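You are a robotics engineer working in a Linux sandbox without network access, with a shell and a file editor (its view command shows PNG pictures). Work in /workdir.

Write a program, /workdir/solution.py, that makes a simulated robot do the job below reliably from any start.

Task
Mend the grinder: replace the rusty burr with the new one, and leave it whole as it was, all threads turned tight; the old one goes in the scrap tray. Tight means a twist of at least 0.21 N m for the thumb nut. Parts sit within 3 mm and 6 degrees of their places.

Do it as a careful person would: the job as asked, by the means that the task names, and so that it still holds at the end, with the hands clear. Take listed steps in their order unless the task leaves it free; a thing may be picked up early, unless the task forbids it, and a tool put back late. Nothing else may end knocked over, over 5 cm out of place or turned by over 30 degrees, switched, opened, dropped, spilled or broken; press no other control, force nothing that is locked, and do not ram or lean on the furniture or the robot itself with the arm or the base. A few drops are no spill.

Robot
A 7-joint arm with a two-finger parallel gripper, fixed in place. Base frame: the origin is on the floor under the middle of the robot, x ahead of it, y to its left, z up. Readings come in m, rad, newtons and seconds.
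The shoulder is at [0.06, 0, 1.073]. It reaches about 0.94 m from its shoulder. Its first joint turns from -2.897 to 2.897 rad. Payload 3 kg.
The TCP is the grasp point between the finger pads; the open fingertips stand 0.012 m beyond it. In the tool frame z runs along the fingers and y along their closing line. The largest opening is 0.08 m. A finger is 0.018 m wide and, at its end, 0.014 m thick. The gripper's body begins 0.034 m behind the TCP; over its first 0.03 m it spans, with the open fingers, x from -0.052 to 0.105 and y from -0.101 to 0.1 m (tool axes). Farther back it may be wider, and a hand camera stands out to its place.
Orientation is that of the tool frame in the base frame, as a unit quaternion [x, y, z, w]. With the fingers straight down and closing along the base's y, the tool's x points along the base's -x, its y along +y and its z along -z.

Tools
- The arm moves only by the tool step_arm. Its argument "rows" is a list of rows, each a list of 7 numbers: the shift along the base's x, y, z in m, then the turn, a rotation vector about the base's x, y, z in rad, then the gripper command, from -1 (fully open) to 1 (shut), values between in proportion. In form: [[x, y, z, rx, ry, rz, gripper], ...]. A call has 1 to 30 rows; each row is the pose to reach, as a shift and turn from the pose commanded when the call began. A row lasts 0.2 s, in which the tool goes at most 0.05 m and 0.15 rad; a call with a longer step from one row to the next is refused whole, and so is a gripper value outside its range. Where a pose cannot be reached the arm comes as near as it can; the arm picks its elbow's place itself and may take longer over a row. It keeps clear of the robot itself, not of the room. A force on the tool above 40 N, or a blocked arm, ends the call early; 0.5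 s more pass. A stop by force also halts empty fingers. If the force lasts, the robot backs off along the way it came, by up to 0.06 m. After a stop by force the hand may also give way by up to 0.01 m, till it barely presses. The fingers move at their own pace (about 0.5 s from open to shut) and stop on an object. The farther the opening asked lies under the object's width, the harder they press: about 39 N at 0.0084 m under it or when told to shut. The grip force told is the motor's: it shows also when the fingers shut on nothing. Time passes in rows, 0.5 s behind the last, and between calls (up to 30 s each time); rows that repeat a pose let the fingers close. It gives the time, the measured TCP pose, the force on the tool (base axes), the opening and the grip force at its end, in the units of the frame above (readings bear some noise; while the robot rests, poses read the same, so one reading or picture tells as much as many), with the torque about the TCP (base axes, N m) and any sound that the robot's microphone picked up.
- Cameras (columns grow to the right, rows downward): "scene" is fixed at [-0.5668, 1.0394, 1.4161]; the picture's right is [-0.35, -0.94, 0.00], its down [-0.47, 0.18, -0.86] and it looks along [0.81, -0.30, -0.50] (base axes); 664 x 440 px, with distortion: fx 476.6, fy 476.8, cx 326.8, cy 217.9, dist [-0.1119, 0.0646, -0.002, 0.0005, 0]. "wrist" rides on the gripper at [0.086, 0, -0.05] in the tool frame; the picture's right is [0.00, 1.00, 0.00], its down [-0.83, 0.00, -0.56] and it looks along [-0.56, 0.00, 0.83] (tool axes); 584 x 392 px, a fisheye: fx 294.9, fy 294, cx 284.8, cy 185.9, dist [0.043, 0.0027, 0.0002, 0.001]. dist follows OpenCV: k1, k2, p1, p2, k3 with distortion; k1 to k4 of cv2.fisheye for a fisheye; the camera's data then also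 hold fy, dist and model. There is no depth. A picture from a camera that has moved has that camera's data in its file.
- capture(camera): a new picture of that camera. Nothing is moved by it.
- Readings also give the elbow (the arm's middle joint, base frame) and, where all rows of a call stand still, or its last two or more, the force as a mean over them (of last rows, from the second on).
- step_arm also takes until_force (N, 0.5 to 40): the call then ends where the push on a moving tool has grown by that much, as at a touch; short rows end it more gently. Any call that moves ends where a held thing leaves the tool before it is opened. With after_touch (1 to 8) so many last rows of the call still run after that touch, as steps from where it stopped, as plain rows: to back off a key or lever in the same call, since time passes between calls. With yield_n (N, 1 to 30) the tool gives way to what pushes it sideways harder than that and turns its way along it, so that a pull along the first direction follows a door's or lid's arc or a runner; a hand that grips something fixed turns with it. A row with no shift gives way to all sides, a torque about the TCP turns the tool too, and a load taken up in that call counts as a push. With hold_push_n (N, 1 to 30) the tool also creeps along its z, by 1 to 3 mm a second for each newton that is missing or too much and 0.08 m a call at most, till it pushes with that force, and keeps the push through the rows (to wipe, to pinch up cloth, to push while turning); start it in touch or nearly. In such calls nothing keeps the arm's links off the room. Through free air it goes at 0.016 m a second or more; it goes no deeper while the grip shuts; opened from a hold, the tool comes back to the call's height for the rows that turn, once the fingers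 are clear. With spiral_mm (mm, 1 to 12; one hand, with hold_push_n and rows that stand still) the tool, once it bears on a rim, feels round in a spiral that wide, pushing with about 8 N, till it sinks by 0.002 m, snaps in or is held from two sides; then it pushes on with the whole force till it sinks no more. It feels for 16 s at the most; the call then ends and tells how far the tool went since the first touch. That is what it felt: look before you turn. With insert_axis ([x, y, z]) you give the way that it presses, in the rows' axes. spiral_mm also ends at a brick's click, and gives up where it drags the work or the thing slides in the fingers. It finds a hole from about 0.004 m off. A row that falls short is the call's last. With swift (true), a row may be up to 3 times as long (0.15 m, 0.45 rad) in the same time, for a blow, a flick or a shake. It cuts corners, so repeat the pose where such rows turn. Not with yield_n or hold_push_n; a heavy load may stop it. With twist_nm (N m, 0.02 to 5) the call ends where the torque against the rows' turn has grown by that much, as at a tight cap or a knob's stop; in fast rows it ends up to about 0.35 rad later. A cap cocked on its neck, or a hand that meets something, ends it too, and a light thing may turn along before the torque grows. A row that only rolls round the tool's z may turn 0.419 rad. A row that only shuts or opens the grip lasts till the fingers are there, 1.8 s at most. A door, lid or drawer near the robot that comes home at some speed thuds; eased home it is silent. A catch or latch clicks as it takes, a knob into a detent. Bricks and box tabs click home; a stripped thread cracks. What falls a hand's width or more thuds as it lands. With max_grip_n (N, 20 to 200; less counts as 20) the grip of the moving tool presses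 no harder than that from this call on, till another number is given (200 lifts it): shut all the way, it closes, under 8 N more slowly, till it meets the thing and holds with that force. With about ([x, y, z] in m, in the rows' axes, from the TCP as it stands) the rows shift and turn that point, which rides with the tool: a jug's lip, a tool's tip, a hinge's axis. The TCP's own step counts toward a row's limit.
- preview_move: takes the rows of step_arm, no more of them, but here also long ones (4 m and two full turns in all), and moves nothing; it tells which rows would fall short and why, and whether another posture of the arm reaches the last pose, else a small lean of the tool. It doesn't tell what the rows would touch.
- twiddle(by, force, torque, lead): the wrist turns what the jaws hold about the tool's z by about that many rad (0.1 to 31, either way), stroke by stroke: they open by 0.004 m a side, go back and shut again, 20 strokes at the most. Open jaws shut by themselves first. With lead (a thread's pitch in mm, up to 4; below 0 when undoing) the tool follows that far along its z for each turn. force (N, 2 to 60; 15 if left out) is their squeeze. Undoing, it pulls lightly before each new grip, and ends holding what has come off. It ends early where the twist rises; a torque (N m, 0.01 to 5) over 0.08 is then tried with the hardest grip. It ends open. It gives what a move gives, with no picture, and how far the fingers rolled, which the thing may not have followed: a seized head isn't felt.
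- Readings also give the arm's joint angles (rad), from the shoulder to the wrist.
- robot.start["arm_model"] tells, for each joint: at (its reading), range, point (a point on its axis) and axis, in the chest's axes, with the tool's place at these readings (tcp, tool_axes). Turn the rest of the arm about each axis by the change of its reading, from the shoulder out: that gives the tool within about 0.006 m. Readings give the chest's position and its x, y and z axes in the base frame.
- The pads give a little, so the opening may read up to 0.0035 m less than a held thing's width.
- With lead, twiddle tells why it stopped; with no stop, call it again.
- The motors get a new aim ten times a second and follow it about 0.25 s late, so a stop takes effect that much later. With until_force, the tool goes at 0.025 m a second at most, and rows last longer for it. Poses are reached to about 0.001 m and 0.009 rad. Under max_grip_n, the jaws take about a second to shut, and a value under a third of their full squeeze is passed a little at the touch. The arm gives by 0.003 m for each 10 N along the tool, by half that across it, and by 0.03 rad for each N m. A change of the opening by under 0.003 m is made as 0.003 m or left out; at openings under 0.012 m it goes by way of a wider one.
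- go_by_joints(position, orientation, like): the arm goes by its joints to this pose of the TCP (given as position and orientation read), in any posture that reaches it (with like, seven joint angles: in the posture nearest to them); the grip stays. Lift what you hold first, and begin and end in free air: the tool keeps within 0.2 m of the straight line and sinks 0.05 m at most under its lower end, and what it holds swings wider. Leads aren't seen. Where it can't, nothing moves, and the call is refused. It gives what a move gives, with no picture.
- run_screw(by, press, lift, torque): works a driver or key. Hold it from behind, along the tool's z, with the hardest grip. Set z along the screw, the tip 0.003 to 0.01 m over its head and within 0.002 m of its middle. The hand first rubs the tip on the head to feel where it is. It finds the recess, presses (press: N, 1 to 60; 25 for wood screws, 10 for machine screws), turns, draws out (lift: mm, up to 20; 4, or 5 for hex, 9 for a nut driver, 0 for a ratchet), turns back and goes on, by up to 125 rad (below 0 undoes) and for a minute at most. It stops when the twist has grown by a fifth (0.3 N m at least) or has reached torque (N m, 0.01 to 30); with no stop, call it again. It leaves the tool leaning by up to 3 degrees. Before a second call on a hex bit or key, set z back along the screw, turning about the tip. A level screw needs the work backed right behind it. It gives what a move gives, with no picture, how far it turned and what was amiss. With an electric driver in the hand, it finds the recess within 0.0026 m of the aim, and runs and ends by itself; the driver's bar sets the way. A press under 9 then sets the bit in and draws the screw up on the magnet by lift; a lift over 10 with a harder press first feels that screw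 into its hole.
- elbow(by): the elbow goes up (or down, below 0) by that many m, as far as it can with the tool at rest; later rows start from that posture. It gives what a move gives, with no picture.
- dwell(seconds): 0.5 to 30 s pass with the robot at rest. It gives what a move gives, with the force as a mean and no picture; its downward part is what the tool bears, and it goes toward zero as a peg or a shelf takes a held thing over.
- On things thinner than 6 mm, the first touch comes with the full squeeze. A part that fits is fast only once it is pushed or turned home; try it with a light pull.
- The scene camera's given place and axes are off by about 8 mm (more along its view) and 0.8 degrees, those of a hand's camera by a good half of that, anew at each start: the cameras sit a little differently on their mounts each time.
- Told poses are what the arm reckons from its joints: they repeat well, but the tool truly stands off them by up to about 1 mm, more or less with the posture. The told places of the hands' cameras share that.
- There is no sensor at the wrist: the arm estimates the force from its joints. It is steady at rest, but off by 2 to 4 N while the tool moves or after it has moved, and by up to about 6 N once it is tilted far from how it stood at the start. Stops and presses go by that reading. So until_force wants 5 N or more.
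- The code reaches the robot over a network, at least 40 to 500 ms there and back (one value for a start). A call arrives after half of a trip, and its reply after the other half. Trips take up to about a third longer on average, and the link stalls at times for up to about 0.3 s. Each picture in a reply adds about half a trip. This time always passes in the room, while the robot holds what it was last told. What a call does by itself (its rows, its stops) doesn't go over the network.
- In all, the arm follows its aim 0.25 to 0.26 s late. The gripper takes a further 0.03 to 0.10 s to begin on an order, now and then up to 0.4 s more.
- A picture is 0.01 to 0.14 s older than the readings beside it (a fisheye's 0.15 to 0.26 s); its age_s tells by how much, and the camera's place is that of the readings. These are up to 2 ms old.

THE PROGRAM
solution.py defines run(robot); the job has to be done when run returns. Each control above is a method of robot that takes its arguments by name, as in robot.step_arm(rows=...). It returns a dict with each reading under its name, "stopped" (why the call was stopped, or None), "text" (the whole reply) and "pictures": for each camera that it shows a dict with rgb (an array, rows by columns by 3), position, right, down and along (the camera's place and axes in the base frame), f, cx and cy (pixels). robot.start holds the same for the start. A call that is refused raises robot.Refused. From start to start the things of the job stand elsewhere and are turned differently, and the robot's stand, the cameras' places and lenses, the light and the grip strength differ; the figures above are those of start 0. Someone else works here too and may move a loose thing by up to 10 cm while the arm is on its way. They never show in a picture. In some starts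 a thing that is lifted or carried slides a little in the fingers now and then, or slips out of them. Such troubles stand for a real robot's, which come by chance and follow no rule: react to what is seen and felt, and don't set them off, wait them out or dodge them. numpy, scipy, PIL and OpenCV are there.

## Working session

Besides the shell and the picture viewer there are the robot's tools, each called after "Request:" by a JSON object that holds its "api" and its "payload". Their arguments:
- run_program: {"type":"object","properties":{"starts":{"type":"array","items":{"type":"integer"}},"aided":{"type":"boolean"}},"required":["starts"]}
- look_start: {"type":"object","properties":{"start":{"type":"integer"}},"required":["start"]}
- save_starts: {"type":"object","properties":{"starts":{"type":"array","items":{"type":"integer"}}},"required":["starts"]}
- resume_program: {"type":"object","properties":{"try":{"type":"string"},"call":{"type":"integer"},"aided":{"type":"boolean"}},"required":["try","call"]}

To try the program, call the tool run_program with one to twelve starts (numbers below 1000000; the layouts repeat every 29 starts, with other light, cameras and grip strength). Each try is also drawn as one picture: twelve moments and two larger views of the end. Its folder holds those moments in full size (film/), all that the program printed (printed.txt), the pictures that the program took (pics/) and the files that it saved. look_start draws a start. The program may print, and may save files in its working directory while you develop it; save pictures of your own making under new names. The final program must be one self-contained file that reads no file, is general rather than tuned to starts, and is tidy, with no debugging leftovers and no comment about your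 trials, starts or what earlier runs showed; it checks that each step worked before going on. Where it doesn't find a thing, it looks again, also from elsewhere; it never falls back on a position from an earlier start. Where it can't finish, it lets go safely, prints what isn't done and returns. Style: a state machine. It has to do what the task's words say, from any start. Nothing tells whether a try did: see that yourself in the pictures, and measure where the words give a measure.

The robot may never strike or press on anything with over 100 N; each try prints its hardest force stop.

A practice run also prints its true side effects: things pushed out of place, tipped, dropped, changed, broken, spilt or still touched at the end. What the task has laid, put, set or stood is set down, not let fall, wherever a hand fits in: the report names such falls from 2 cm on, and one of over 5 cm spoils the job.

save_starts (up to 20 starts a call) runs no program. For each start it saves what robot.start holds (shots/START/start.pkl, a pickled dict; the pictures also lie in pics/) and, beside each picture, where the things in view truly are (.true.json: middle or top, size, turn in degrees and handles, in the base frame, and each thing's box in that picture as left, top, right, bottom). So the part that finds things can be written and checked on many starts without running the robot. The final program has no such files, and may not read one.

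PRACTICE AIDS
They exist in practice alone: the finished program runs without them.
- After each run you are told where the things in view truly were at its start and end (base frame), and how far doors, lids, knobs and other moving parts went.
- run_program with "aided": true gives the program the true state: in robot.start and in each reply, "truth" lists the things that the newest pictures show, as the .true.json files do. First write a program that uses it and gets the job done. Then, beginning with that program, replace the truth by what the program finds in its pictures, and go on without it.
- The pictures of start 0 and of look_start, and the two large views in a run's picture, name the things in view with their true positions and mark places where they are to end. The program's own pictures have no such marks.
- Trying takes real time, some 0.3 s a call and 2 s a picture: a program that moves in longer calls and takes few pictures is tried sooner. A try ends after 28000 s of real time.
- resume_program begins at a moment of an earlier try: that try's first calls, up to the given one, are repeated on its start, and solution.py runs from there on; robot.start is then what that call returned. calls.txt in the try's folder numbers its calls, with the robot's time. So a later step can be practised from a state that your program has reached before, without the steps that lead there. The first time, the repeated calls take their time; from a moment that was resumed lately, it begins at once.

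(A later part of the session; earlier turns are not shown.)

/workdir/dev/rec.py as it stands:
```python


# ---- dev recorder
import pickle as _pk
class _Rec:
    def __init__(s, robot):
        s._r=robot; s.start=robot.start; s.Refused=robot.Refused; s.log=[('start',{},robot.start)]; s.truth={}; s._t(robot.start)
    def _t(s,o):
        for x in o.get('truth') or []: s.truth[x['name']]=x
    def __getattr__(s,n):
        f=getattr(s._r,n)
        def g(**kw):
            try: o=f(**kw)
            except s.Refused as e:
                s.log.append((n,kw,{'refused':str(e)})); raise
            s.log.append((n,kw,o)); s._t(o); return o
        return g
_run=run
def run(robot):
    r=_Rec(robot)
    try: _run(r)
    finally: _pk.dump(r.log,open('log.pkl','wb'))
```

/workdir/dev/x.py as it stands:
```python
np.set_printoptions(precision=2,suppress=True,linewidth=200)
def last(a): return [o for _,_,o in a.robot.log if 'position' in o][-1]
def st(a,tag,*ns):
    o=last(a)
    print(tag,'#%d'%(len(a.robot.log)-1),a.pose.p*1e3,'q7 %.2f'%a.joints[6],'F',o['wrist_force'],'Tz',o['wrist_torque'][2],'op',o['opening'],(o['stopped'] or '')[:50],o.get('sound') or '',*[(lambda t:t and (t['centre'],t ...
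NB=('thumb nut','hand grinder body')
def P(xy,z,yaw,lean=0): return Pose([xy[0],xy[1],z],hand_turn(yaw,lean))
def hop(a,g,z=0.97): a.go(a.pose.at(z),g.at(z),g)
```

```bash
cd /workdir && python3 dev/sum.py 048 | cut -c1-190
```

```text
== 048_start100 418 survey 0.70 calibrate 0.69 examine 0.68 body 0.54 hold 0.64 part 0.51 tray 0.77 inspect_seat 0.59 | feel 1 regain [] parks 4
   twist ['-0.04', '0.39'] skew [('-1.6', ' [-63.0, -65.0]')] top ['0.9074', '0.9071']
   end new [-1  0  9] t0 ring [-1  1 10] t0 bean [-1  1 42] t0 thumb [ 0  0 88] t0 crank t 0 body moved [0. 0. 0.]
== 048_start101 413 survey 0.73 calibrate 0.76 examine 0.66 body 0.60 hold 0.59 part 0.54 tray 0.63 inspect_seat 0.61 | feel 0 regain [] parks 4
   twist ['0.00', '0.40'] skew [('-1.1', ' [-85.0, -85.0]')] top ['0.9077', '0.9078']
   end new [0 1 9] t0 ring [ 0  0 10] t0 bean [ 0  1 42] t0 thumb [ 0  0 88] t0 crank t 0 body moved [0. 1. 0.]
== 048_start102 427 survey 0.81 calibrate 0.75 examine 0.70 body 0.56 hold 0.55 part 0.55 tray 0.64 inspect_seat 0.64 | feel 1 regain [] parks 4
   #290 pick_up TROUBLE the crank is not where it was 0.10
   twist ['0.42'] skew [('-0.7', ' [-5.0, -6.0]')] top ['0.9074', '0.9072']
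   end new [1 0 9] t0 ring [ 0  0 10] t0 bean [ 0  0 42] t0 thumb [ 0  0 88] t0 crank t 0 body moved [-1.  0.  0.]
== 048_start103 408 survey 0.75 calibrate 0.74 examine 0.72 body 0.56 hold 0.69 part 0.52 tray 0.57 inspect_seat 0.58 | feel 2 regain [] parks 4
   twist ['0.00', '0.36'] skew [('-0.4', ' [-98.0, -99.0]')] top ['0.9064', '0.9064']
   end new [1 0 9] t0 ring [ 1  0 10] t0 bean [ 1  0 42] t0 thumb [ 0  0 88] t0 crank t 0 body moved [0. 1. 0.]
== 048_start104 408 survey 0.81 calibrate 0.75 examine 0.71 body 0.55 hold 0.60 part 0.49 tray 0.61 inspect_seat 0.64 | feel 1 regain [] parks 4
   twist ['0.35'] skew [('-0.2', ' [-31.0, -32.0]')] top ['0.9067', '0.9068']
   end new [0 1 9] t0 ring [ 0  1 10] t0 bean [ 0  1 42] t0 thumb [ 0  0 88] t0 crank t 0 body moved [-1.  0.  0.]
== 048_start105 541 survey 0.75 calibrate 0.72 examine 0.12 body 0.61 hold 0.60 part 0.58 tray 0.58 inspect_seat 0.64 | feel 0 regain [] parks 5
   #265 pick_up TROUBLE the jaws did not close on the hopper 0.82
   twist ['-0.03', '-0.05', '0.02', '0.02', '-0.02', '0.02', '-0.01', '-0.10', '-0.09', '0.40'] skew [('0.1', ' [-77.0, -78.0]')] top ['0.9068', '0.9067']
   end new [1 0 9] t0 ring [ 0  0 10] t0 bean [ 0  1 42] t0 thumb [ 0  0 88] t0 crank t 0 body moved [0. 0. 0.]
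== 048_start96 430 survey 0.79 calibrate 0.78 examine 0.74 body 0.57 hold 0.68 part 0.58 tray 0.62 inspect_seat 0.63 | feel 1 regain [] parks 4
   twist ['0.01', '0.03', '-0.04', '-0.03', '0.29'] skew [('-1.0', ' [-46.0, -46.0]')] top ['0.9069', '0.9068']
   end new [0 0 9] t0 ring [-1  1 10] t0 bean [ 0  0 42] t0 thumb [ 0  0 88] t0 crank t 0 body moved [0. 1. 0.]
== 048_start97 409 survey 0.82 calibrate 0.75 examine 0.66 body 0.52 hold 0.67 part 0.55 tray 0.56 inspect_seat 0.57 | feel 0 regain [] parks 4
   twist ['0.40'] skew [('-1.5', ' [-9.0, -10.0]')] top ['0.9071', '0.9069']
   end new [1 0 9] t0 ring [ 1  0 10] t0 bean [ 0  0 42] t0 thumb [ 0  0 88] t0 crank t 0 body moved [-1.  2.  0.]
== 048_start98 479 survey 0.63 calibrate 0.67 examine 0.17 body 0.45 hold 0.60 part 0.51 tray 0.71 inspect_seat 0.56 | feel 1 regain ['#256'] parks 4
   #221 pick_up TROUBLE the new burr is not where it was 0.01
   twist ['-0.10', '-0.04', '0.05', '0.34'] skew [('-1.9', ' [-57.0, -58.0]')] top ['0.9074', '0.9072']
   end new [0 0 9] t0 ring [ 0 -1 10] t0 bean [ 0  0 42] t0 thumb [ 0  0 88] t0 crank t 0 body moved [-1.  1.  0.]
== 048_start99 409 survey 0.67 calibrate 0.71 examine 0.64 body 0.52 hold 0.60 part 0.50 tray 0.64 inspect_seat 0.56 | feel 1 regain [] parks 4
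   twist ['0.47'] skew [('-1.0', ' [-6.0, -7.0]')] top ['0.9066', '0.9066']
   end new [0 1 9] t0 ring [-1  1 10] t0 bean [ 0  1 42] t0 thumb [ 0  0 88] t0 crank t 0 body moved [ 0. -1.  0.]
```

```bash
cd /workdir && ls && cat mk.sh && wc -l src/* && cat src/70_job*
```

```text
data
dev
mk.sh
pics
runs
shots
solution.py
src
start0
view
#!/bin/sh
# mk.sh eN : experiment ; mk.sh dev : program + recorder ; mk.sh : final
cd /workdir
case "$1" in
 e*) cat src/[1234]0_*.py dev/x.py dev/$1.py dev/rec.py > solution.py;;
 dev) cat src/*.py dev/trace.py dev/rec.py > solution.py;;
 *) cat src/*.py > solution.py;;
esac
python3 -m py_compile solution.py && rm -rf __pycache__ && wc -l solution.py
  124 src/10_geom.py
  134 src/20_shapes.py
   37 src/25_things.py
  252 src/30_vision.py
  114 src/35_site.py
  202 src/40_arm.py
  385 src/50_bench.py
  287 src/60_skills.py
  396 src/70_job.py
 1931 total

# --------------------------------------------------------------------- job

class State(Enum):
    SURVEY = auto()
    CALIBRATE = auto()
    CHOOSE = auto()
    SEARCH = auto()
    UNSCREW = auto()
    TAKE_OFF = auto()
    TIP_OUT = auto()
    PICK_UP = auto()
    SET_ASIDE = auto()
    SCRAP = auto()
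    FIT = auto()
    TIGHTEN = auto()
    CHECK = auto()
    STRAIGHTEN = auto()
    FINISH = auto()
    RECOVER = auto()
    GIVE_UP = auto()
    DONE = auto()


class Job(Hands):
    """The state machine.  Each state is the method of its name and gives the next state."""

    MOST_STEPS = 200
    MOST_TROUBLES = 16

    def __init__(self, robot):
        super().__init__(robot)
        self.survey_views, self.nut_top = [], None
        self.surveys = self.straightenings = self.troubles = 0
        self.surveyed = self.tight = self.checked = False

    def run(self):
        state, steps = State.SURVEY, 0
        while state is not State.DONE:
            steps += 1
            try:
                state = getattr(self, state.name.lower())()
            except Trouble as trouble:
                print(f"{state.name.lower()}: {trouble}")
                self.troubles += 1
                self.bench.mishaps.append(self.goal)
                self.surveyed &= not isinstance(trouble, Shifted)
                state = State.RECOVER
            if state is not State.DONE and (steps > self.MOST_STEPS or self.troubles > self.MOST_TROUBLES):
                state = State.GIVE_UP

    def choose(self):
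        """Decide from the state of the work what comes next."""
        bench, held = self.bench, self.arm.held
        if not self.surveyed:
            return State.SURVEY
        if self.nut_top is None:
            return State.CALIBRATE
        if held is bench.rusty:
            return State.SCRAP
        if held:
            return State.FIT if held is bench.due() and bench.ready(held, self.arm.in_hand) else State.SET_ASIDE
        if bench.missing():
            return State.SEARCH
        if bench.stray and not bench.covered(bench.stray):
            return State.PICK_UP
        if bench.nut.lost and bench.stack[-1] is bench.hopper:
            return State.TIP_OUT
        if not bench.sound():
            return State.UNSCREW if bench.stack[-1] is bench.nut else State.TAKE_OFF
        if bench.due() or not bench.in_tray(bench.rusty):
            return State.PICK_UP
        if not self.tight:
            return State.TIGHTEN
        return State.FINISH if self.checked else State.CHECK

    def sweep(self, radius, bearings):
        """Pictures from high over the table, along an arc."""
        if len(bearings) and bearing(self.arm.pose.p) > np.mean(bearings):
            bearings = bearings[::-1]
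        views = []
        for angle in bearings:
            place = at_height(SHOULDER + radius * heading(angle), self.bench.level + 0.39)
            self.arm.go(Pose(place, hand_turn(angle, 0.3 if radius < 0.6 else 0.1)), stride=0.045, rest=2)
            views.append(self.arm.look())
        return views

    def survey(self):
        """Find the table, the grinder, the scrap tray and the board; each time from other places."""
        bench, shift = self.bench, (0, 12, -12)[self.surveys % 3]
        wider = 30 * min(self.surveys, 2) * (bench.tray is None)
        self.surveys += 1
        bearings = (np.arange(-20 - wider, 101 + wider, 30) + shift) * DEG
        views = self.sweep(0.55, bearings)
        top = Table(views, bench.level).top
        views += self.sweep(0.69, [a for a in bearings[1:] - 15 * DEG if read_map(top, SHOULDER + 0.69 * heading(a))])
        self.survey_views = views
        self.chart()
        yaws = range(0, 360, 10) if self.nut_top is None else np.arange(-40, 41, 8) + bench.body.yaw / DEG
        fit, body = best_fit(
            locate([view], bench.grinder(), spun(Pose(at_height(place, bench.level)), yaws), 0.06,
                   leeway(10, 5 * (self.nut_top is None), 0, 10), keep=3)
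            for place in bench.table.dark_places(views)
            for view in nearest_views(views, at_height(place, bench.level + 0.12), 3))
        if fit < 0.42:
            raise Shifted("the grinder was not found")
        bench.body, self.surveyed = body, True
        return State.CHOOSE

    def chart(self):
        """Lay the survey's pictures out and find the tray and the board in them."""
        bench, views = self.bench, self.survey_views
        bench.table = Table(views, bench.level)
        found = []
        for shape, colour, height in ((TRAY, is_red, 0.015), (BOARD, is_wood, 0.008)):
            guess = bench.table.oblong(views, colour, height)
            fit, pose = best_fit(locate([view], shape, spun(guess, (0, -4, 4, -8, 8, 90)), 0.03, leeway(10, 0, 0, 6))
                                 for view in (nearest_views(views, guess.p, 2) if guess else []))
            found.append(pose if fit > 0.4 else None)
        bench.tray, bench.board = found[0] or bench.tray, found[1] or bench.board
        if found[0] is None:
            raise Shifted("the scrap tray was not found")

    def calibrate(self):
        """Learn the camera's true mount from views of the grinder, and the heights from a touch."""
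        arm, bench = self.arm, self.bench
        angle, radius = bearing(bench.body.p), min(length((bench.body.p - SHOULDER)[:2]), 0.76)
        views = []
        for back, height, yaw, lean in ((0.03, 0.3, -1.0, 0), (0, 0.23, -1.0, 0), (0, 0.23, 0.6, 0), (0, 0.23, 2.2, 0),
                                        (0, 0.245, 2.2, 0.84), (0.06, 0.28, 2.2, 0.84)):
            place = at_height(SHOULDER + (radius - back) * heading(angle), bench.level + height)
            views.append(self.approach(within_reach(Pose(place, hand_turn(angle + yaw, lean)), 0.01), 0.0))
        _, body = calibrate(views, bench.grinder(), bench.body.at(bench.level), 10 * MM)
        bench.body = max(spun(body, (0, 90, 180, 270)), key=lambda pose: refine(
            views, CRANK, pose.raised(bench.crank.seat), leeway(1, 1, 0.5, 2), pivot=0 * UP)[0])
        fit, bench.body = calibrate(views, bench.grinder(), bench.body.at(bench.level), 10 * MM)
        if fit < 0.35:
            arm.mount.error = np.zeros(6)
            raise Shifted("the views of the grinder do not agree")
        self.nut_top = self.feel_nut_top()
        bench.level = self.nut_top - NUT_TOP
        _, bench.body = calibrate(views, bench.grinder(), bench.body.at(bench.level), 0.0)
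        self.chart()
        return State.CHOOSE

    def search(self):
        """Find a part: first round where it was last seen, then all over the table, and last on the grinder."""
        bench, part = self.bench, self.bench.missing()
        by_shaft = part.pose and length(part.pose.p - bench.body(UP * SHAFT_TOP)) < 0.15
        if by_shaft and self.inspect_seat(part, self.look_round(bench.body.p + UP * (part.seat + 0.02), 0.18)):
            return State.CHOOSE
        pose = self.find(part, self.table_places(part), 0.4 if self.surveys < 2 else 0.34)
        if pose is None:
            pose = self.find(part, bench.body(PERCHES), 0.48)
            bench.stray = part if pose else bench.stray
        part.pose, part.lost = pose, pose is None
        if part.lost and not (by_shaft and bench.uncover(part)):
            raise Shifted(f"the {part.name} was not found")
        return State.CHOOSE

    def table_places(self, part):
        """Where on the table a lost part is looked for, the likeliest place first."""
        views = self.survey_views
        if part.pose:
            last = at_height(part.pose(part.shape.middle), self.bench.level)
            if length(last - self.bench.body.p) > 0.08:
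                yield last
            views = self.look_round(last, 0.32, (-1.6, 0, 1.6))
        yield from self.likely_places(part, views)

    def reach_seat(self, part):
        """Look at the grinder and bring the open jaws round a part on its shaft."""
        bench = self.bench
        self.arm.jaws(part.gape)
        tool = bench.seat_grasp(part)
        self.follow_body(self.approach(tool.at(bench.level + SHAFT_TOP), 0.05))
        self.straddle(part, bench.seat_grasp(part))

    def draw_off(self):
        """Lift the gripped top part clear of the shaft."""
        arm, bench = self.arm, self.bench
        part, z = bench.stack.pop(), arm.pose.p[2]
        part.proud, part.amiss = 0.0, False
        try:
            arm.lift(bench.level + SHAFT_TOP + part.hold + 0.016)
        except HeldBack:
            arm.lower(z)
            self.let_go()
            raise
        self.follow_body(arm.look())

    def unscrew(self):
        """Undo the thumb nut by half turns, and try after each whether it is free."""
        arm, nut = self.arm, self.bench.nut
        self.tight = self.checked = False
        self.reach_seat(nut)
        for stroke in range(16):
            arm.roll(-np.pi if stroke else -np.pi / 2)
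            self.clamp(nut, arm.pose * usual_hold(nut), nut.width)
            arm.roll(np.pi, 0.25, PITCH / 2)
            if arm.tug():
                self.draw_off()
                return State.CHOOSE
            arm.release(nut.width + 0.011)
            nut.proud = min(nut.proud + PITCH / 2, THREAD_LENGTH)
        raise Trouble("the thumb nut does not come off")

    def take_off(self):
        """Grip the top part, level it so that it does not bind, and lift it off."""
        arm, bench = self.arm, self.bench
        part = bench.stack[-1]
        self.reach_seat(part)
        self.clamp(part, bench.loosely_seated(part), part.width)
        if part.sag:
            arm.aim(bench.seat(part).raised(MM) * arm.in_hand.inv())
        self.draw_off()
        return State.CHOOSE

    def tip_out(self):
        """The thumb nut may lie in the hopper: take that off by its rim and empty it just over the table."""
        arm, bench, hopper = self.arm, self.bench, self.bench.hopper
        grip = bench.rim_grip(-self.nut_side())
        arm.jaws(grip.gape)
        self.straddle(hopper, self.approach_grinder(grip.tool))
        self.clamp(hopper, bench.seat(hopper), grip.width)
        self.draw_off()
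        tip = Pose(r=Rot.from_rotvec([np.sign(arm.in_hand.axis[1]) * 108 * DEG, 0, 0]))
        tool = bench.parking(hopper, arm.in_hand, self.gape, arm.pose.p, tip)[1]
        self.travel(tool and tool.raised(POURING_HEIGHT))
        bench.nut.pose = tool * arm.in_hand
        bench.spoilt_spots.append((HOPPER, bench.nut.pose))
        arm.go(tool.raised(POURING_HEIGHT) * tip, rest=2)
        arm.go(tool.raised(POURING_HEIGHT + 0.03) * tip, tool.raised(POURING_HEIGHT + 0.03))
        bench.stray = None
        return State.CHOOSE

    def pick_up(self):
        arm, bench = self.arm, self.bench
        part = bench.stray or (bench.due() if bench.in_tray(bench.rusty) else bench.rusty)
        before, grip = part.pose, bench.best_grip(part)
        if grip is None:
            part.lost = True
            bench.uncover(part)
            raise Shifted(f"there is no room to grip the {part.name}")
        arm.jaws(grip.gape)
        if not self.follow_part(part, self.approach(grip.tool, 0.055)):
            raise Trouble(f"the {part.name} is not where it was")
        part.lost = True
        self.straddle(part, part.pose * before.inv() * grip.tool)
        self.clamp(part, part.pose, grip.width)
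        bench.taken_up(part)
        if length((part.pose.p - bench.body.p)[:2]) < 0.05:
            arm.lift(arm.pose.p[2] + 0.1)
        return State.CHOOSE

    def set_aside(self):
        arm, bench = self.arm, self.bench
        self.follow_hold(arm.look())
        self.set_down(bench.parking(arm.held, arm.in_hand, self.gape, arm.pose.p)[1])
        return State.CHOOSE

    def scrap(self):
        """Set the rusty burr down in the tray."""
        arm, bench = self.arm, self.bench
        view = self.approach(bench.tray_placing(arm.held, arm.in_hand, self.gape), 0.04)
        self.follow_hold(view)
        self.follow_tray(view)
        self.set_down(bench.tray_placing(arm.held, arm.in_hand, self.gape))
        return State.CHOOSE

    def fit(self):
        """Thread the held part on the shaft, feeling for the way where it catches."""
        arm, bench, part = self.arm, self.bench, self.arm.held
        clear = bench.level + SHAFT_TOP + part.hold + GRIP_POINT[2]
        view = self.approach(bench.seating(part, arm.in_hand).at(clear), 0.022)
        self.follow_hold(view)
        self.follow_body(view)
        if not bench.ready(part, arm.in_hand):
            return State.SET_ASIDE
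        tool = bench.seating(part, arm.in_hand)
        arm.aim(tool.at(clear + 0.008))
        for _ in range(5):
            short = arm.lower(tool.p[2] - 6 * MM, 0.002 if part.hold < 0.02 else 0.004) - 6 * MM
            if short < 2.2 * MM:
                break
            arm.feel_for_hole()
        if short < -5 * MM:
            raise Shifted(f"the {part.name} did not meet its seat")
        if short > 4 * MM:
            print(f"fit: the {part.name} does not go home; it is gripped anew")
            bench.stack.append(part)
            self.draw_off()
            return State.SET_ASIDE
        self.let_go()
        arm.lift(bench.level + SHAFT_TOP + 0.045)
        self.inspect_seat(part, [arm.look()] + self.look_round(bench.seat(part).p + UP * 0.02, 0.17, (0.0,)))
        return State.CHOOSE

    def tighten(self):
        """Run the nut down, and turn it on until the measured twist is well over what is asked."""
        arm, nut = self.arm, self.bench.nut
        self.reach_seat(nut)
        start_yaw, turns = hand_angles(arm.pose)[2] + 0.65 * np.pi, 0.0
        while turns < THREAD_LENGTH / PITCH + 3:
            twist = self.nut_twist() if self.nut_stroke(start_yaw) else 0.0
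            turned = max((start_yaw - hand_angles(arm.pose)[2]) / (2 * np.pi), 0.15)
            turns, nut.proud = turns + turned, max(nut.proud - turned * PITCH, 0.0)
            if twist > 1.3 * TIGHT:
                print(f"the thumb nut is tight at {twist:.2f} N m")
                self.tight, nut.proud = True, 0.0
                arm.lift(self.nut_top + 0.04)
                return State.CHOOSE
        nut.amiss = True
        raise Trouble("the thumb nut does not come tight")

    def check(self):
        """See that the crank is in line, feel that the nut is as low as it was, and look into the scrap tray."""
        bench = self.bench
        if abs(self.crank_skew()) > min(3 + self.straightenings, 5.5) * DEG:
            return State.STRAIGHTEN
        proud = self.feel_nut_top() - self.nut_top
        if abs(proud) > 1.3 * MM:
            (bench.crank if abs(proud) < 3 * MM else bench.burr).amiss = True
            raise Trouble(f"the thumb nut stands {proud / MM:.1f} mm higher than it did")
        view, = self.look_round(bench.rusty.pose(BURR.middle), 0.2, (0.0,))
        self.follow_tray(view)
        self.follow_part(bench.rusty, view)
        self.checked = True
        return State.CHOOSE

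    def straighten(self):
        """Ease the nut, and bring the crank in line by closing the jaws loosely round its knob."""
        arm, bench = self.arm, self.bench
        self.tight = False
        self.straightenings += 1
        self.reach_seat(bench.nut)
        self.pinch(bench.nut, bench.nut.width)
        arm.roll(100 * DEG, 0.15)
        arm.jaws(KNOB_GAPE)
        arm.lift(self.nut_top + 0.04)
        self.straddle(bench.crank, self.approach_grinder(bench.knob_grasp()))
        for width in (KNOB_WIDTH + 0.012, KNOB_WIDTH + 2 * MM, KNOB_GAPE):
            arm.jaws(width)
        arm.lift(self.nut_top + 0.04)
        return State.CHOOSE

    def retire(self):
        angle, z = bearing(self.arm.pose.p), self.bench.level + 0.3
        self.arm.lift(z)
        self.arm.go(Pose(at_height(SHOULDER + 0.45 * heading(angle), z + 0.08), hand_turn(angle)))

    def finish(self):
        self.retire()
        print("the grinder is mended, and the rusty burr is in the scrap tray")
        return State.DONE

    def recover(self):
        """Let go of what is fast or has slipped, and raise the hand clear of the work."""
        arm, bench = self.arm, self.bench
        if arm.held in (None, *bench.stack) or arm.jaws_empty():
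            self.let_go()
        try:
            arm.lift(bench.level + SHAFT_TOP + 0.065)
        except HeldBack:
            self.let_go()
            raise
        if arm.awry():
            self.regain_posture()
        return State.CHOOSE

    def put_down(self):
        """Get rid of a held part gently: on a free spot or, failing that, right under the hand."""
        arm = self.arm
        try:
            if arm.held:
                self.set_aside()
        finally:
            if arm.held:
                arm.lower(self.bench.level)
                self.let_go()

    def give_up(self):
        bench = self.bench
        for step in (self.recover, self.put_down, self.retire):
            try:
                step()
            except Trouble as trouble:
                print(f"give up: {trouble}")
        left = [f"fit the {part.name}" for part in bench.order if part not in bench.stack or not bench.sound()]
        left += [] if bench.in_tray(bench.rusty) else ["put the rusty burr in the scrap tray"]
        print("not done:", ", ".join(left + ["check the assembly" if self.tight else "tighten the thumb nut"]))
        return State.DONE


def run(robot):
    Job(robot).run()
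```

```bash
cd /workdir && cat src/60_skills*
```

```text
# ------------------------------------------------------------------ skills

def tipped(pitches, rolls=(0,), step=15):
    """Orientations with these pitches and rolls, turned all round in steps; all in degrees."""
    return [Rot.from_euler("ZYX", [yaw, pitch, roll], degrees=True)
            for pitch in pitches for roll in rolls for yaw in range(0, 360, step)]


def resting_turns(part):
    """The ways a part may rest: standing, fallen over, propped against something."""
    if part.shape is CRANK:
        fallen = [turn for pitch, roll in ((3, 73), (-4, 110), (-12, 155)) for turn in tipped([pitch], (-roll, roll), 5)]
        return tipped([0], step=5), fallen, tipped((-50, -25, 25, 50), range(0, 360, 45), 12)
    inverted = tipped([180], step=360)
    if part.shape is HOPPER:
        return tipped([0])[:12], tipped([67]) + inverted, tipped((15, 30, 48, 85, 103, 121, 139, 157))
    return tipped([0], step=360) + tipped([22], step=45), tipped([90]) + inverted, tipped((45, 68, 112, 135, 158), step=24)


class Hands:
    """Moves and looks that several steps of the job share."""

    def __init__(self, robot):
        self.arm, self.bench = Arm(robot), Bench()
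        self.goal, self.gape, self.idle_twists = self.arm.pose, 0.0, []

    def regain_posture(self):
        """High over the table, take the posture that the planning counts on."""
        arm = self.arm
        arm.lift(self.bench.level + 0.36)
        arm.compose(within_reach(Pose(arm.pose.p, hand_turn(bearing(arm.pose.p) + WRIST_MIDDLE)), 0.06))

    def travel(self, goal):
        """Go up, across as low as the things in the way allow, and down."""
        arm, bench = self.arm, self.bench
        if goal is None:
            raise Shifted("there is no room for the hand")
        self.goal = goal
        floor = 0.03 if arm.held else 0.08 if length((goal.p - arm.pose.p)[:2]) < 0.1 else 0.2
        skin, low = np.vstack([pose(shape.skin) for shape, pose in arm.riders(Pose())]), bench.level + 0.17
        arm.go(*bench.overpass(arm.pose, goal, skin, floor), careful_below=low)
        if arm.awry():
            self.regain_posture()
            arm.go(*bench.overpass(arm.pose, goal, skin, 0.2))
        arm.go(goal, rest=2, careful_below=low)

    def approach(self, tool, height):
        self.travel(tool and backed_off(tool, height))
        return self.arm.look()

    def approach_grinder(self, tool):
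        """Go over a tool pose at the grinder and look; gives that pose, corrected."""
        before = self.bench.body
        self.follow_body(self.approach(tool, 0.05))
        return self.bench.body * before.inv() * tool

    def look_round(self, point, distance, turns=(-0.8, 0.8)):
        """Pictures of a place from the side that faces away from the grinder."""
        inward = (self.bench.body.p - point)[:2]
        yaw = azimuth(inward) if 0.03 < length(inward) < 0.2 else bearing(point) + WRIST_MIDDLE
        self.arm.jaws(0.08)
        tools = [self.bench.vantage(point, yaw + turn, distance) for turn in turns]
        tools.sort(key=lambda tool: abs(hand_angles(tool)[2] - hand_angles(self.arm.pose)[2]))
        return [self.approach(tool, 0.0) for tool in tools]

    def follow_body(self, view):
        """Bring the grinder's pose up to date."""
        bench = self.bench
        fit, pose = locate([view], bench.grinder(), [bench.body], 12 * MM, leeway(3, 0, 0, 0.5))
        turned = locate([view], bench.grinder(), spun(bench.body, (-3, 3)), 12 * MM, leeway(3, 0, 0, 2))
        fit, pose = best_fit([(fit + 0.05, pose), turned])
        if fit < 0.35:
            raise Shifted("the grinder is not where it was")
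        bench.body = pose

    def follow_tray(self, view):
        fit, pose = locate([view], TRAY, spun(self.bench.tray, (0, -4, 4)), 0.015, leeway(5, 0, 0, 4))
        if fit < 0.25:
            raise Shifted("the scrap tray is not where it was")
        self.bench.tray = pose

    def follow_part(self, part, view):
        """Bring a loose part's pose up to date; gives whether it is still there."""
        guesses = spun(part.pose, (0, -4, 4) if part.keyed else (0,))
        fit, pose = locate([view], part.shape, guesses, 12 * MM, leeway(2, 0.3, 0.5, 4), self.bench.things(part))
        part.lost = fit < 0.32 or not self.looks_like(part, pose, [view])
        if not part.lost:
            part.pose = pose
        return not part.lost

    def follow_hold(self, view):
        """See whether the held part has slid in the fingers."""
        arm = self.arm
        view.hand, riding = view.hand[:1], view.hand
        slides = [Pose(-UP * drop * MM) * arm.pose * Pose(r=Rot.from_rotvec([0, tip * DEG, 0])) * arm.in_hand
                  for drop, tip in ((0, 0), (4, 0), (8, 0), (2, 7), (2, -7))]
        slack = [1.0 * MM, 0.6 * MM, 1.5 * MM, 0.3 * DEG, 3 * DEG, 0.5 * DEG]
        fits = [refine([view], arm.held.shape, pose, slack, pivot=pose.local(arm.pose.p), reaches=(7, 4, 2.5, 1.5, 1.5))
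                for pose in slides]
        fit, pose = best_fit([(fits[0][0] + 0.06, fits[0][1])] + fits[1:])
        if fit > 0.35:
            arm.in_hand = arm.pose.inv() * pose
        view.hand = riding

    def looks_like(self, part, pose, views):
        """Whether the colours at that pose are the part's."""
        for view in views:
            inside = view.cover([(part.shape, pose)]) & ~view.cover(view.hand)
            alike = inside.any() and self.bench.table.shows(view, part.colour)[inside].mean() > 0.35
            if alike and part.bored and pose.tilt < FALLEN and length((pose.p - self.bench.body.p)[:2]) > 0.015:
                mouth = view.project(pose([[2 * part.shape.middle]]))
                alike = sample(view.colour, mouth)[0, 0, 2] < self.bench.table.colour[2] - 0.5
            if alike:
                return True
        return False

    def likeness(self, part, place, views):
        """How much a place, seen from afar, looks like the part."""
        views = nearest_views(views, place + UP * 0.02, 2)
        guesses = spun(Pose(place + UP * 0.004), range(0, 360, 15) if part.keyed else (0,))
        fits = [locate([view], part.shape, guesses, 0.02 + part.shape.middle[0], leeway(10, 4, 12, 10)) for view in views]
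        return np.mean([fit + 0.3 * self.looks_like(part, pose, [view]) for view, (fit, pose) in zip(views, fits) if pose] or [0])

    def likely_places(self, part, views):
        """The three places on the table that look most like the part."""
        bench = self.bench
        places = bench.table.odd_places(views, [thing for thing in bench.things() if thing[0] not in (TRAY, BOARD)], 10)
        places = [at_height(place, bench.level) for place in places]
        odds = [self.likeness(part, place, views) - 0.03 * rank for rank, place in enumerate(places)]
        return [places[index] for index in np.argsort(odds)[::-1][:3]]

    def examine(self, part, place):
        """Look closely for a part at a place; gives (agreement, pose)."""
        bench, size = self.bench, length(np.ptp(part.shape.skin, axis=0))
        views = self.look_round(place + UP * 0.015, 0.15 + 0.7 * size)
        nearby = bench.relief(bench.things())[length((GRID - place)[..., :2]) < 0.02]
        levels = [place[2]] if place[2] > bench.level else np.unique(np.round(np.percentile(nearby, [10, 80]), 3))
        fits = []
        for turns, doubt, enough in zip(resting_turns(part), (0.0, 0.04, 0.06), (0.7, 0.48, 0.0)):
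            guesses = [Pose(at_height(place - turn.apply(part.shape.middle), level - turn.apply(part.shape.skin)[:, 2].min()), turn)
                       for turn in turns for level in levels]
            for _, guess in search(views, part.shape, guesses, max(0.4 * size, 0.028), bench.things(), keep=6):
                fit, pose = refine(views, part.shape, guess, leeway(5, 5, 12, 12), bench.things(), reaches=(6, 4, 3, 2, 1.5, 1.5))
                if bench.possible(part, pose) and self.looks_like(part, pose, views):
                    fits.append((fit - doubt, pose))
            if best_fit(fits)[0] > enough:
                break
        fit, pose = best_fit(fits)
        if pose is None:
            return fit, pose
        if part is bench.hopper:
            fit, pose = best_fit(refine(views, HOPPER, guess, leeway(1, 1, 1, 8), bench.things())
                                 for guess in spun(pose, range(0, 180, 10)))
        if pose.tilt < 15 * DEG:
            upright_fit, upright = refine(views, part.shape, bench.standing(part, pose), leeway(4, 0, 0, 5), bench.things())
            if upright_fit > fit - 0.1 or (pose.tilt < 7 * DEG and abs(upright.p[2] - pose.p[2]) < 3.5 * MM):
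                pose = upright
        return np.mean([refine([view], part.shape, pose, leeway(1, 1, 0, 0), bench.things())[0] for view in views]), pose

    def find(self, part, places, least):
        """Examine places until the part is plainly seen; gives its best pose, if that agrees well enough."""
        fits = [(least, None)]
        for place in places:
            fits.append(self.examine(part, place))
            if fits[-1][0] > 0.54:
                break
        return best_fit(fits)[1]

    def inspect_seat(self, part, views):
        """Look for a lost part on the shaft.  If it is there, it joins the stack; gives whether it is."""
        bench, part.proud = self.bench, 0.0
        seat, others = bench.seat(part), [(bench.grinder(), bench.body)]
        guesses = [bench.loosely_seated(part).raised(by) for by in np.arange(0, SHAFT_TOP - part.seat + MM, 2.5 * MM)]
        fit, pose = locate(views, part.shape, guesses, 3 * MM, leeway(1.5, 3, 3, 6), others, keep=3)
        if fit < 0.4 or not self.looks_like(part, pose, views):
            return False
        part.proud = max(pose.p[2] - seat.p[2], 0.0)
        part.amiss = part.proud > part.play
        if not part.amiss and part is not bench.nut:
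            part.proud = 0.0
        bench.taken_up(part)
        bench.stack.append(part)
        return True

    def nut_side(self):
        """On which side of the hopper's bridge (1 or -1) the thumb nut seems to lie."""
        bench, seat = self.bench, self.bench.seat(self.bench.hopper)
        guesses = [side * Pose((0.022, 0, z), Rot.from_rotvec([0, tilt * DEG, 0])) * Pose(-NUT.middle)
                   for side in spun(seat, range(0, 360, 20)) for z in (0.029, 0.038) for tilt in (-45, 0, 45, 135)]
        views = self.look_round(seat(HOPPER.middle), 0.19)
        _, pose = locate(views, NUT, guesses, 6 * MM, leeway(4, 4, 12, 12), bench.things(bench.hopper), keep=8)
        return 1 if seat.local(pose(NUT.middle))[1] > 0 else -1

    def straddle(self, part, tool):
        """Bring the open jaws down round a part."""
        arm = self.arm
        arm.aim(backed_off(tool, max(arm.pose.p[2] - tool.p[2] - 0.02, 0.025)))
        if arm.lower(tool.p[2], 0.005, way_out(tool)) > 3 * MM:
            raise Trouble(f"the fingers met something on their way to the {part.name}")

    def pinch(self, part, width):
        """Shut the jaws on a part, and see that they stop at its width."""
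        arm, before = self.arm, self.arm.opening
        arm.jaws(width - SQUEEZE)
        if arm.jaws_empty() or abs(arm.opening - width) > 3.5 * MM:
            arm.jaws(before)
            raise Trouble(f"the jaws did not close on the {part.name}")

    def clamp(self, part, pose, width):
        """Take hold of a part that is at that pose."""
        arm, self.gape = self.arm, round(self.arm.opening, 3)
        self.pinch(part, width)
        held = arm.pose.inv() * pose
        if not part.keyed and abs(held.axis[1]) < 0.5:
            held = held * Pose(r=spin(azimuth(held.m[1]) - np.pi / 2))
            held.p[1] = 0.0
        arm.held, arm.in_hand = part, held

    def let_go(self):
        """Open the jaws.  A loose part that they held counts as lost until it is seen."""
        arm, part = self.arm, self.arm.held
        if part and part not in self.bench.stack:
            part.pose, part.lost = arm.pose * arm.in_hand, True
            self.bench.loose.append(part)
        if part or not arm.jaws_empty():
            arm.release(self.gape if part else arm.opening + 0.012)

    def set_down(self, tool):
        """Lower the held part until it rests, let go and see that it stays."""
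        arm, bench, part = self.arm, self.bench, self.arm.held
        self.travel(tool and tool.raised(0.018))
        short = arm.lower(tool.p[2] - 0.008, 0.003)
        if short < 2 * MM:
            arm.lower(tool.p[2] - 0.018, 0.002)
        elif short > 0.018:
            bench.spoilt_spots.append((part.shape, tool * arm.in_hand))
            raise Shifted(f"something is in the way of the {part.name}")
        self.let_go()
        part.pose = bench.standing(part, tool * arm.in_hand)
        arm.lift(tool.p[2] + 0.055, way_out(tool))
        if bench.ready(part, arm.in_hand):
            self.follow_part(part, arm.look())

    def feel_nut_top(self):
        """Touch the thumb nut with the shut fingers; gives the height of its top."""
        arm, tool = self.arm, self.bench.seat_grasp(self.bench.nut)
        self.travel(tool.raised(0.04))
        arm.jaws(0.0)
        if arm.lower(tool.p[2] + 0.004, 0.002) < 2 * MM:
            raise Shifted("the fingers did not meet the thumb nut")
        top = arm.pose.p[2] - FINGERTIP
        arm.lift(top + 0.04)
        arm.jaws(self.bench.nut.gape)
        return top

    def nut_stroke(self, start_yaw):
        """Roll the open jaws back and turn the nut on by half a turn; gives whether it seemed to resist."""
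        arm, nut = self.arm, self.bench.nut
        arm.jaws(nut.width + 0.011)
        arm.roll(start_yaw - hand_angles(arm.pose)[2], rise=self.bench.seat_grasp(nut).p[2] - arm.pose.p[2])
        self.idle_twists.append(arm.twist)
        self.pinch(nut, nut.width)
        return bool(arm.roll(-np.pi, 0.11, -PITCH / 2, twist_nm=1.2 * TIGHT))

    def nut_twist(self):
        """Turn the nut on in brisk steps (slow ones drag the crank along) and let go; gives the twist that it took."""
        arm, twists = self.arm, [0.0]
        while len(twists) < 8 and np.mean(twists[-2:]) < 1.6 * TIGHT:
            arm.roll(-9 * DEG)
            twists.append(arm.twist - np.mean(self.idle_twists))
        loaded = arm.twist
        arm.jaws(self.bench.nut.gape)
        return min(np.mean(twists[-2:]), loaded - arm.twist)

    def crank_skew(self):
        """How far the crank is turned against the body."""
        bench, crank = self.bench, self.bench.crank
        views = self.look_round(bench.seat(crank)([0.02, 0, 0]), 0.17)
        upper = [(part.shape, bench.seat(part)) for part in bench.stack[2:]]
        fit, body = locate(views, BODY, spun(bench.body, (0, -3, 3)), 12 * MM, leeway(3, 0, 0, 3), upper)
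        if fit < 0.25:
            raise Shifted("the grinder is not where it was")
        bench.body = body
        _, pose = best_fit(refine(views, CRANK, guess, leeway(0.5, 0.5, 0.5, 3), bench.things(crank), pivot=0 * UP)
                           for guess in spun(bench.seat(crank), (-7, -3.5, 0, 3.5)))
        return wrap(pose.yaw - body.yaw)
```

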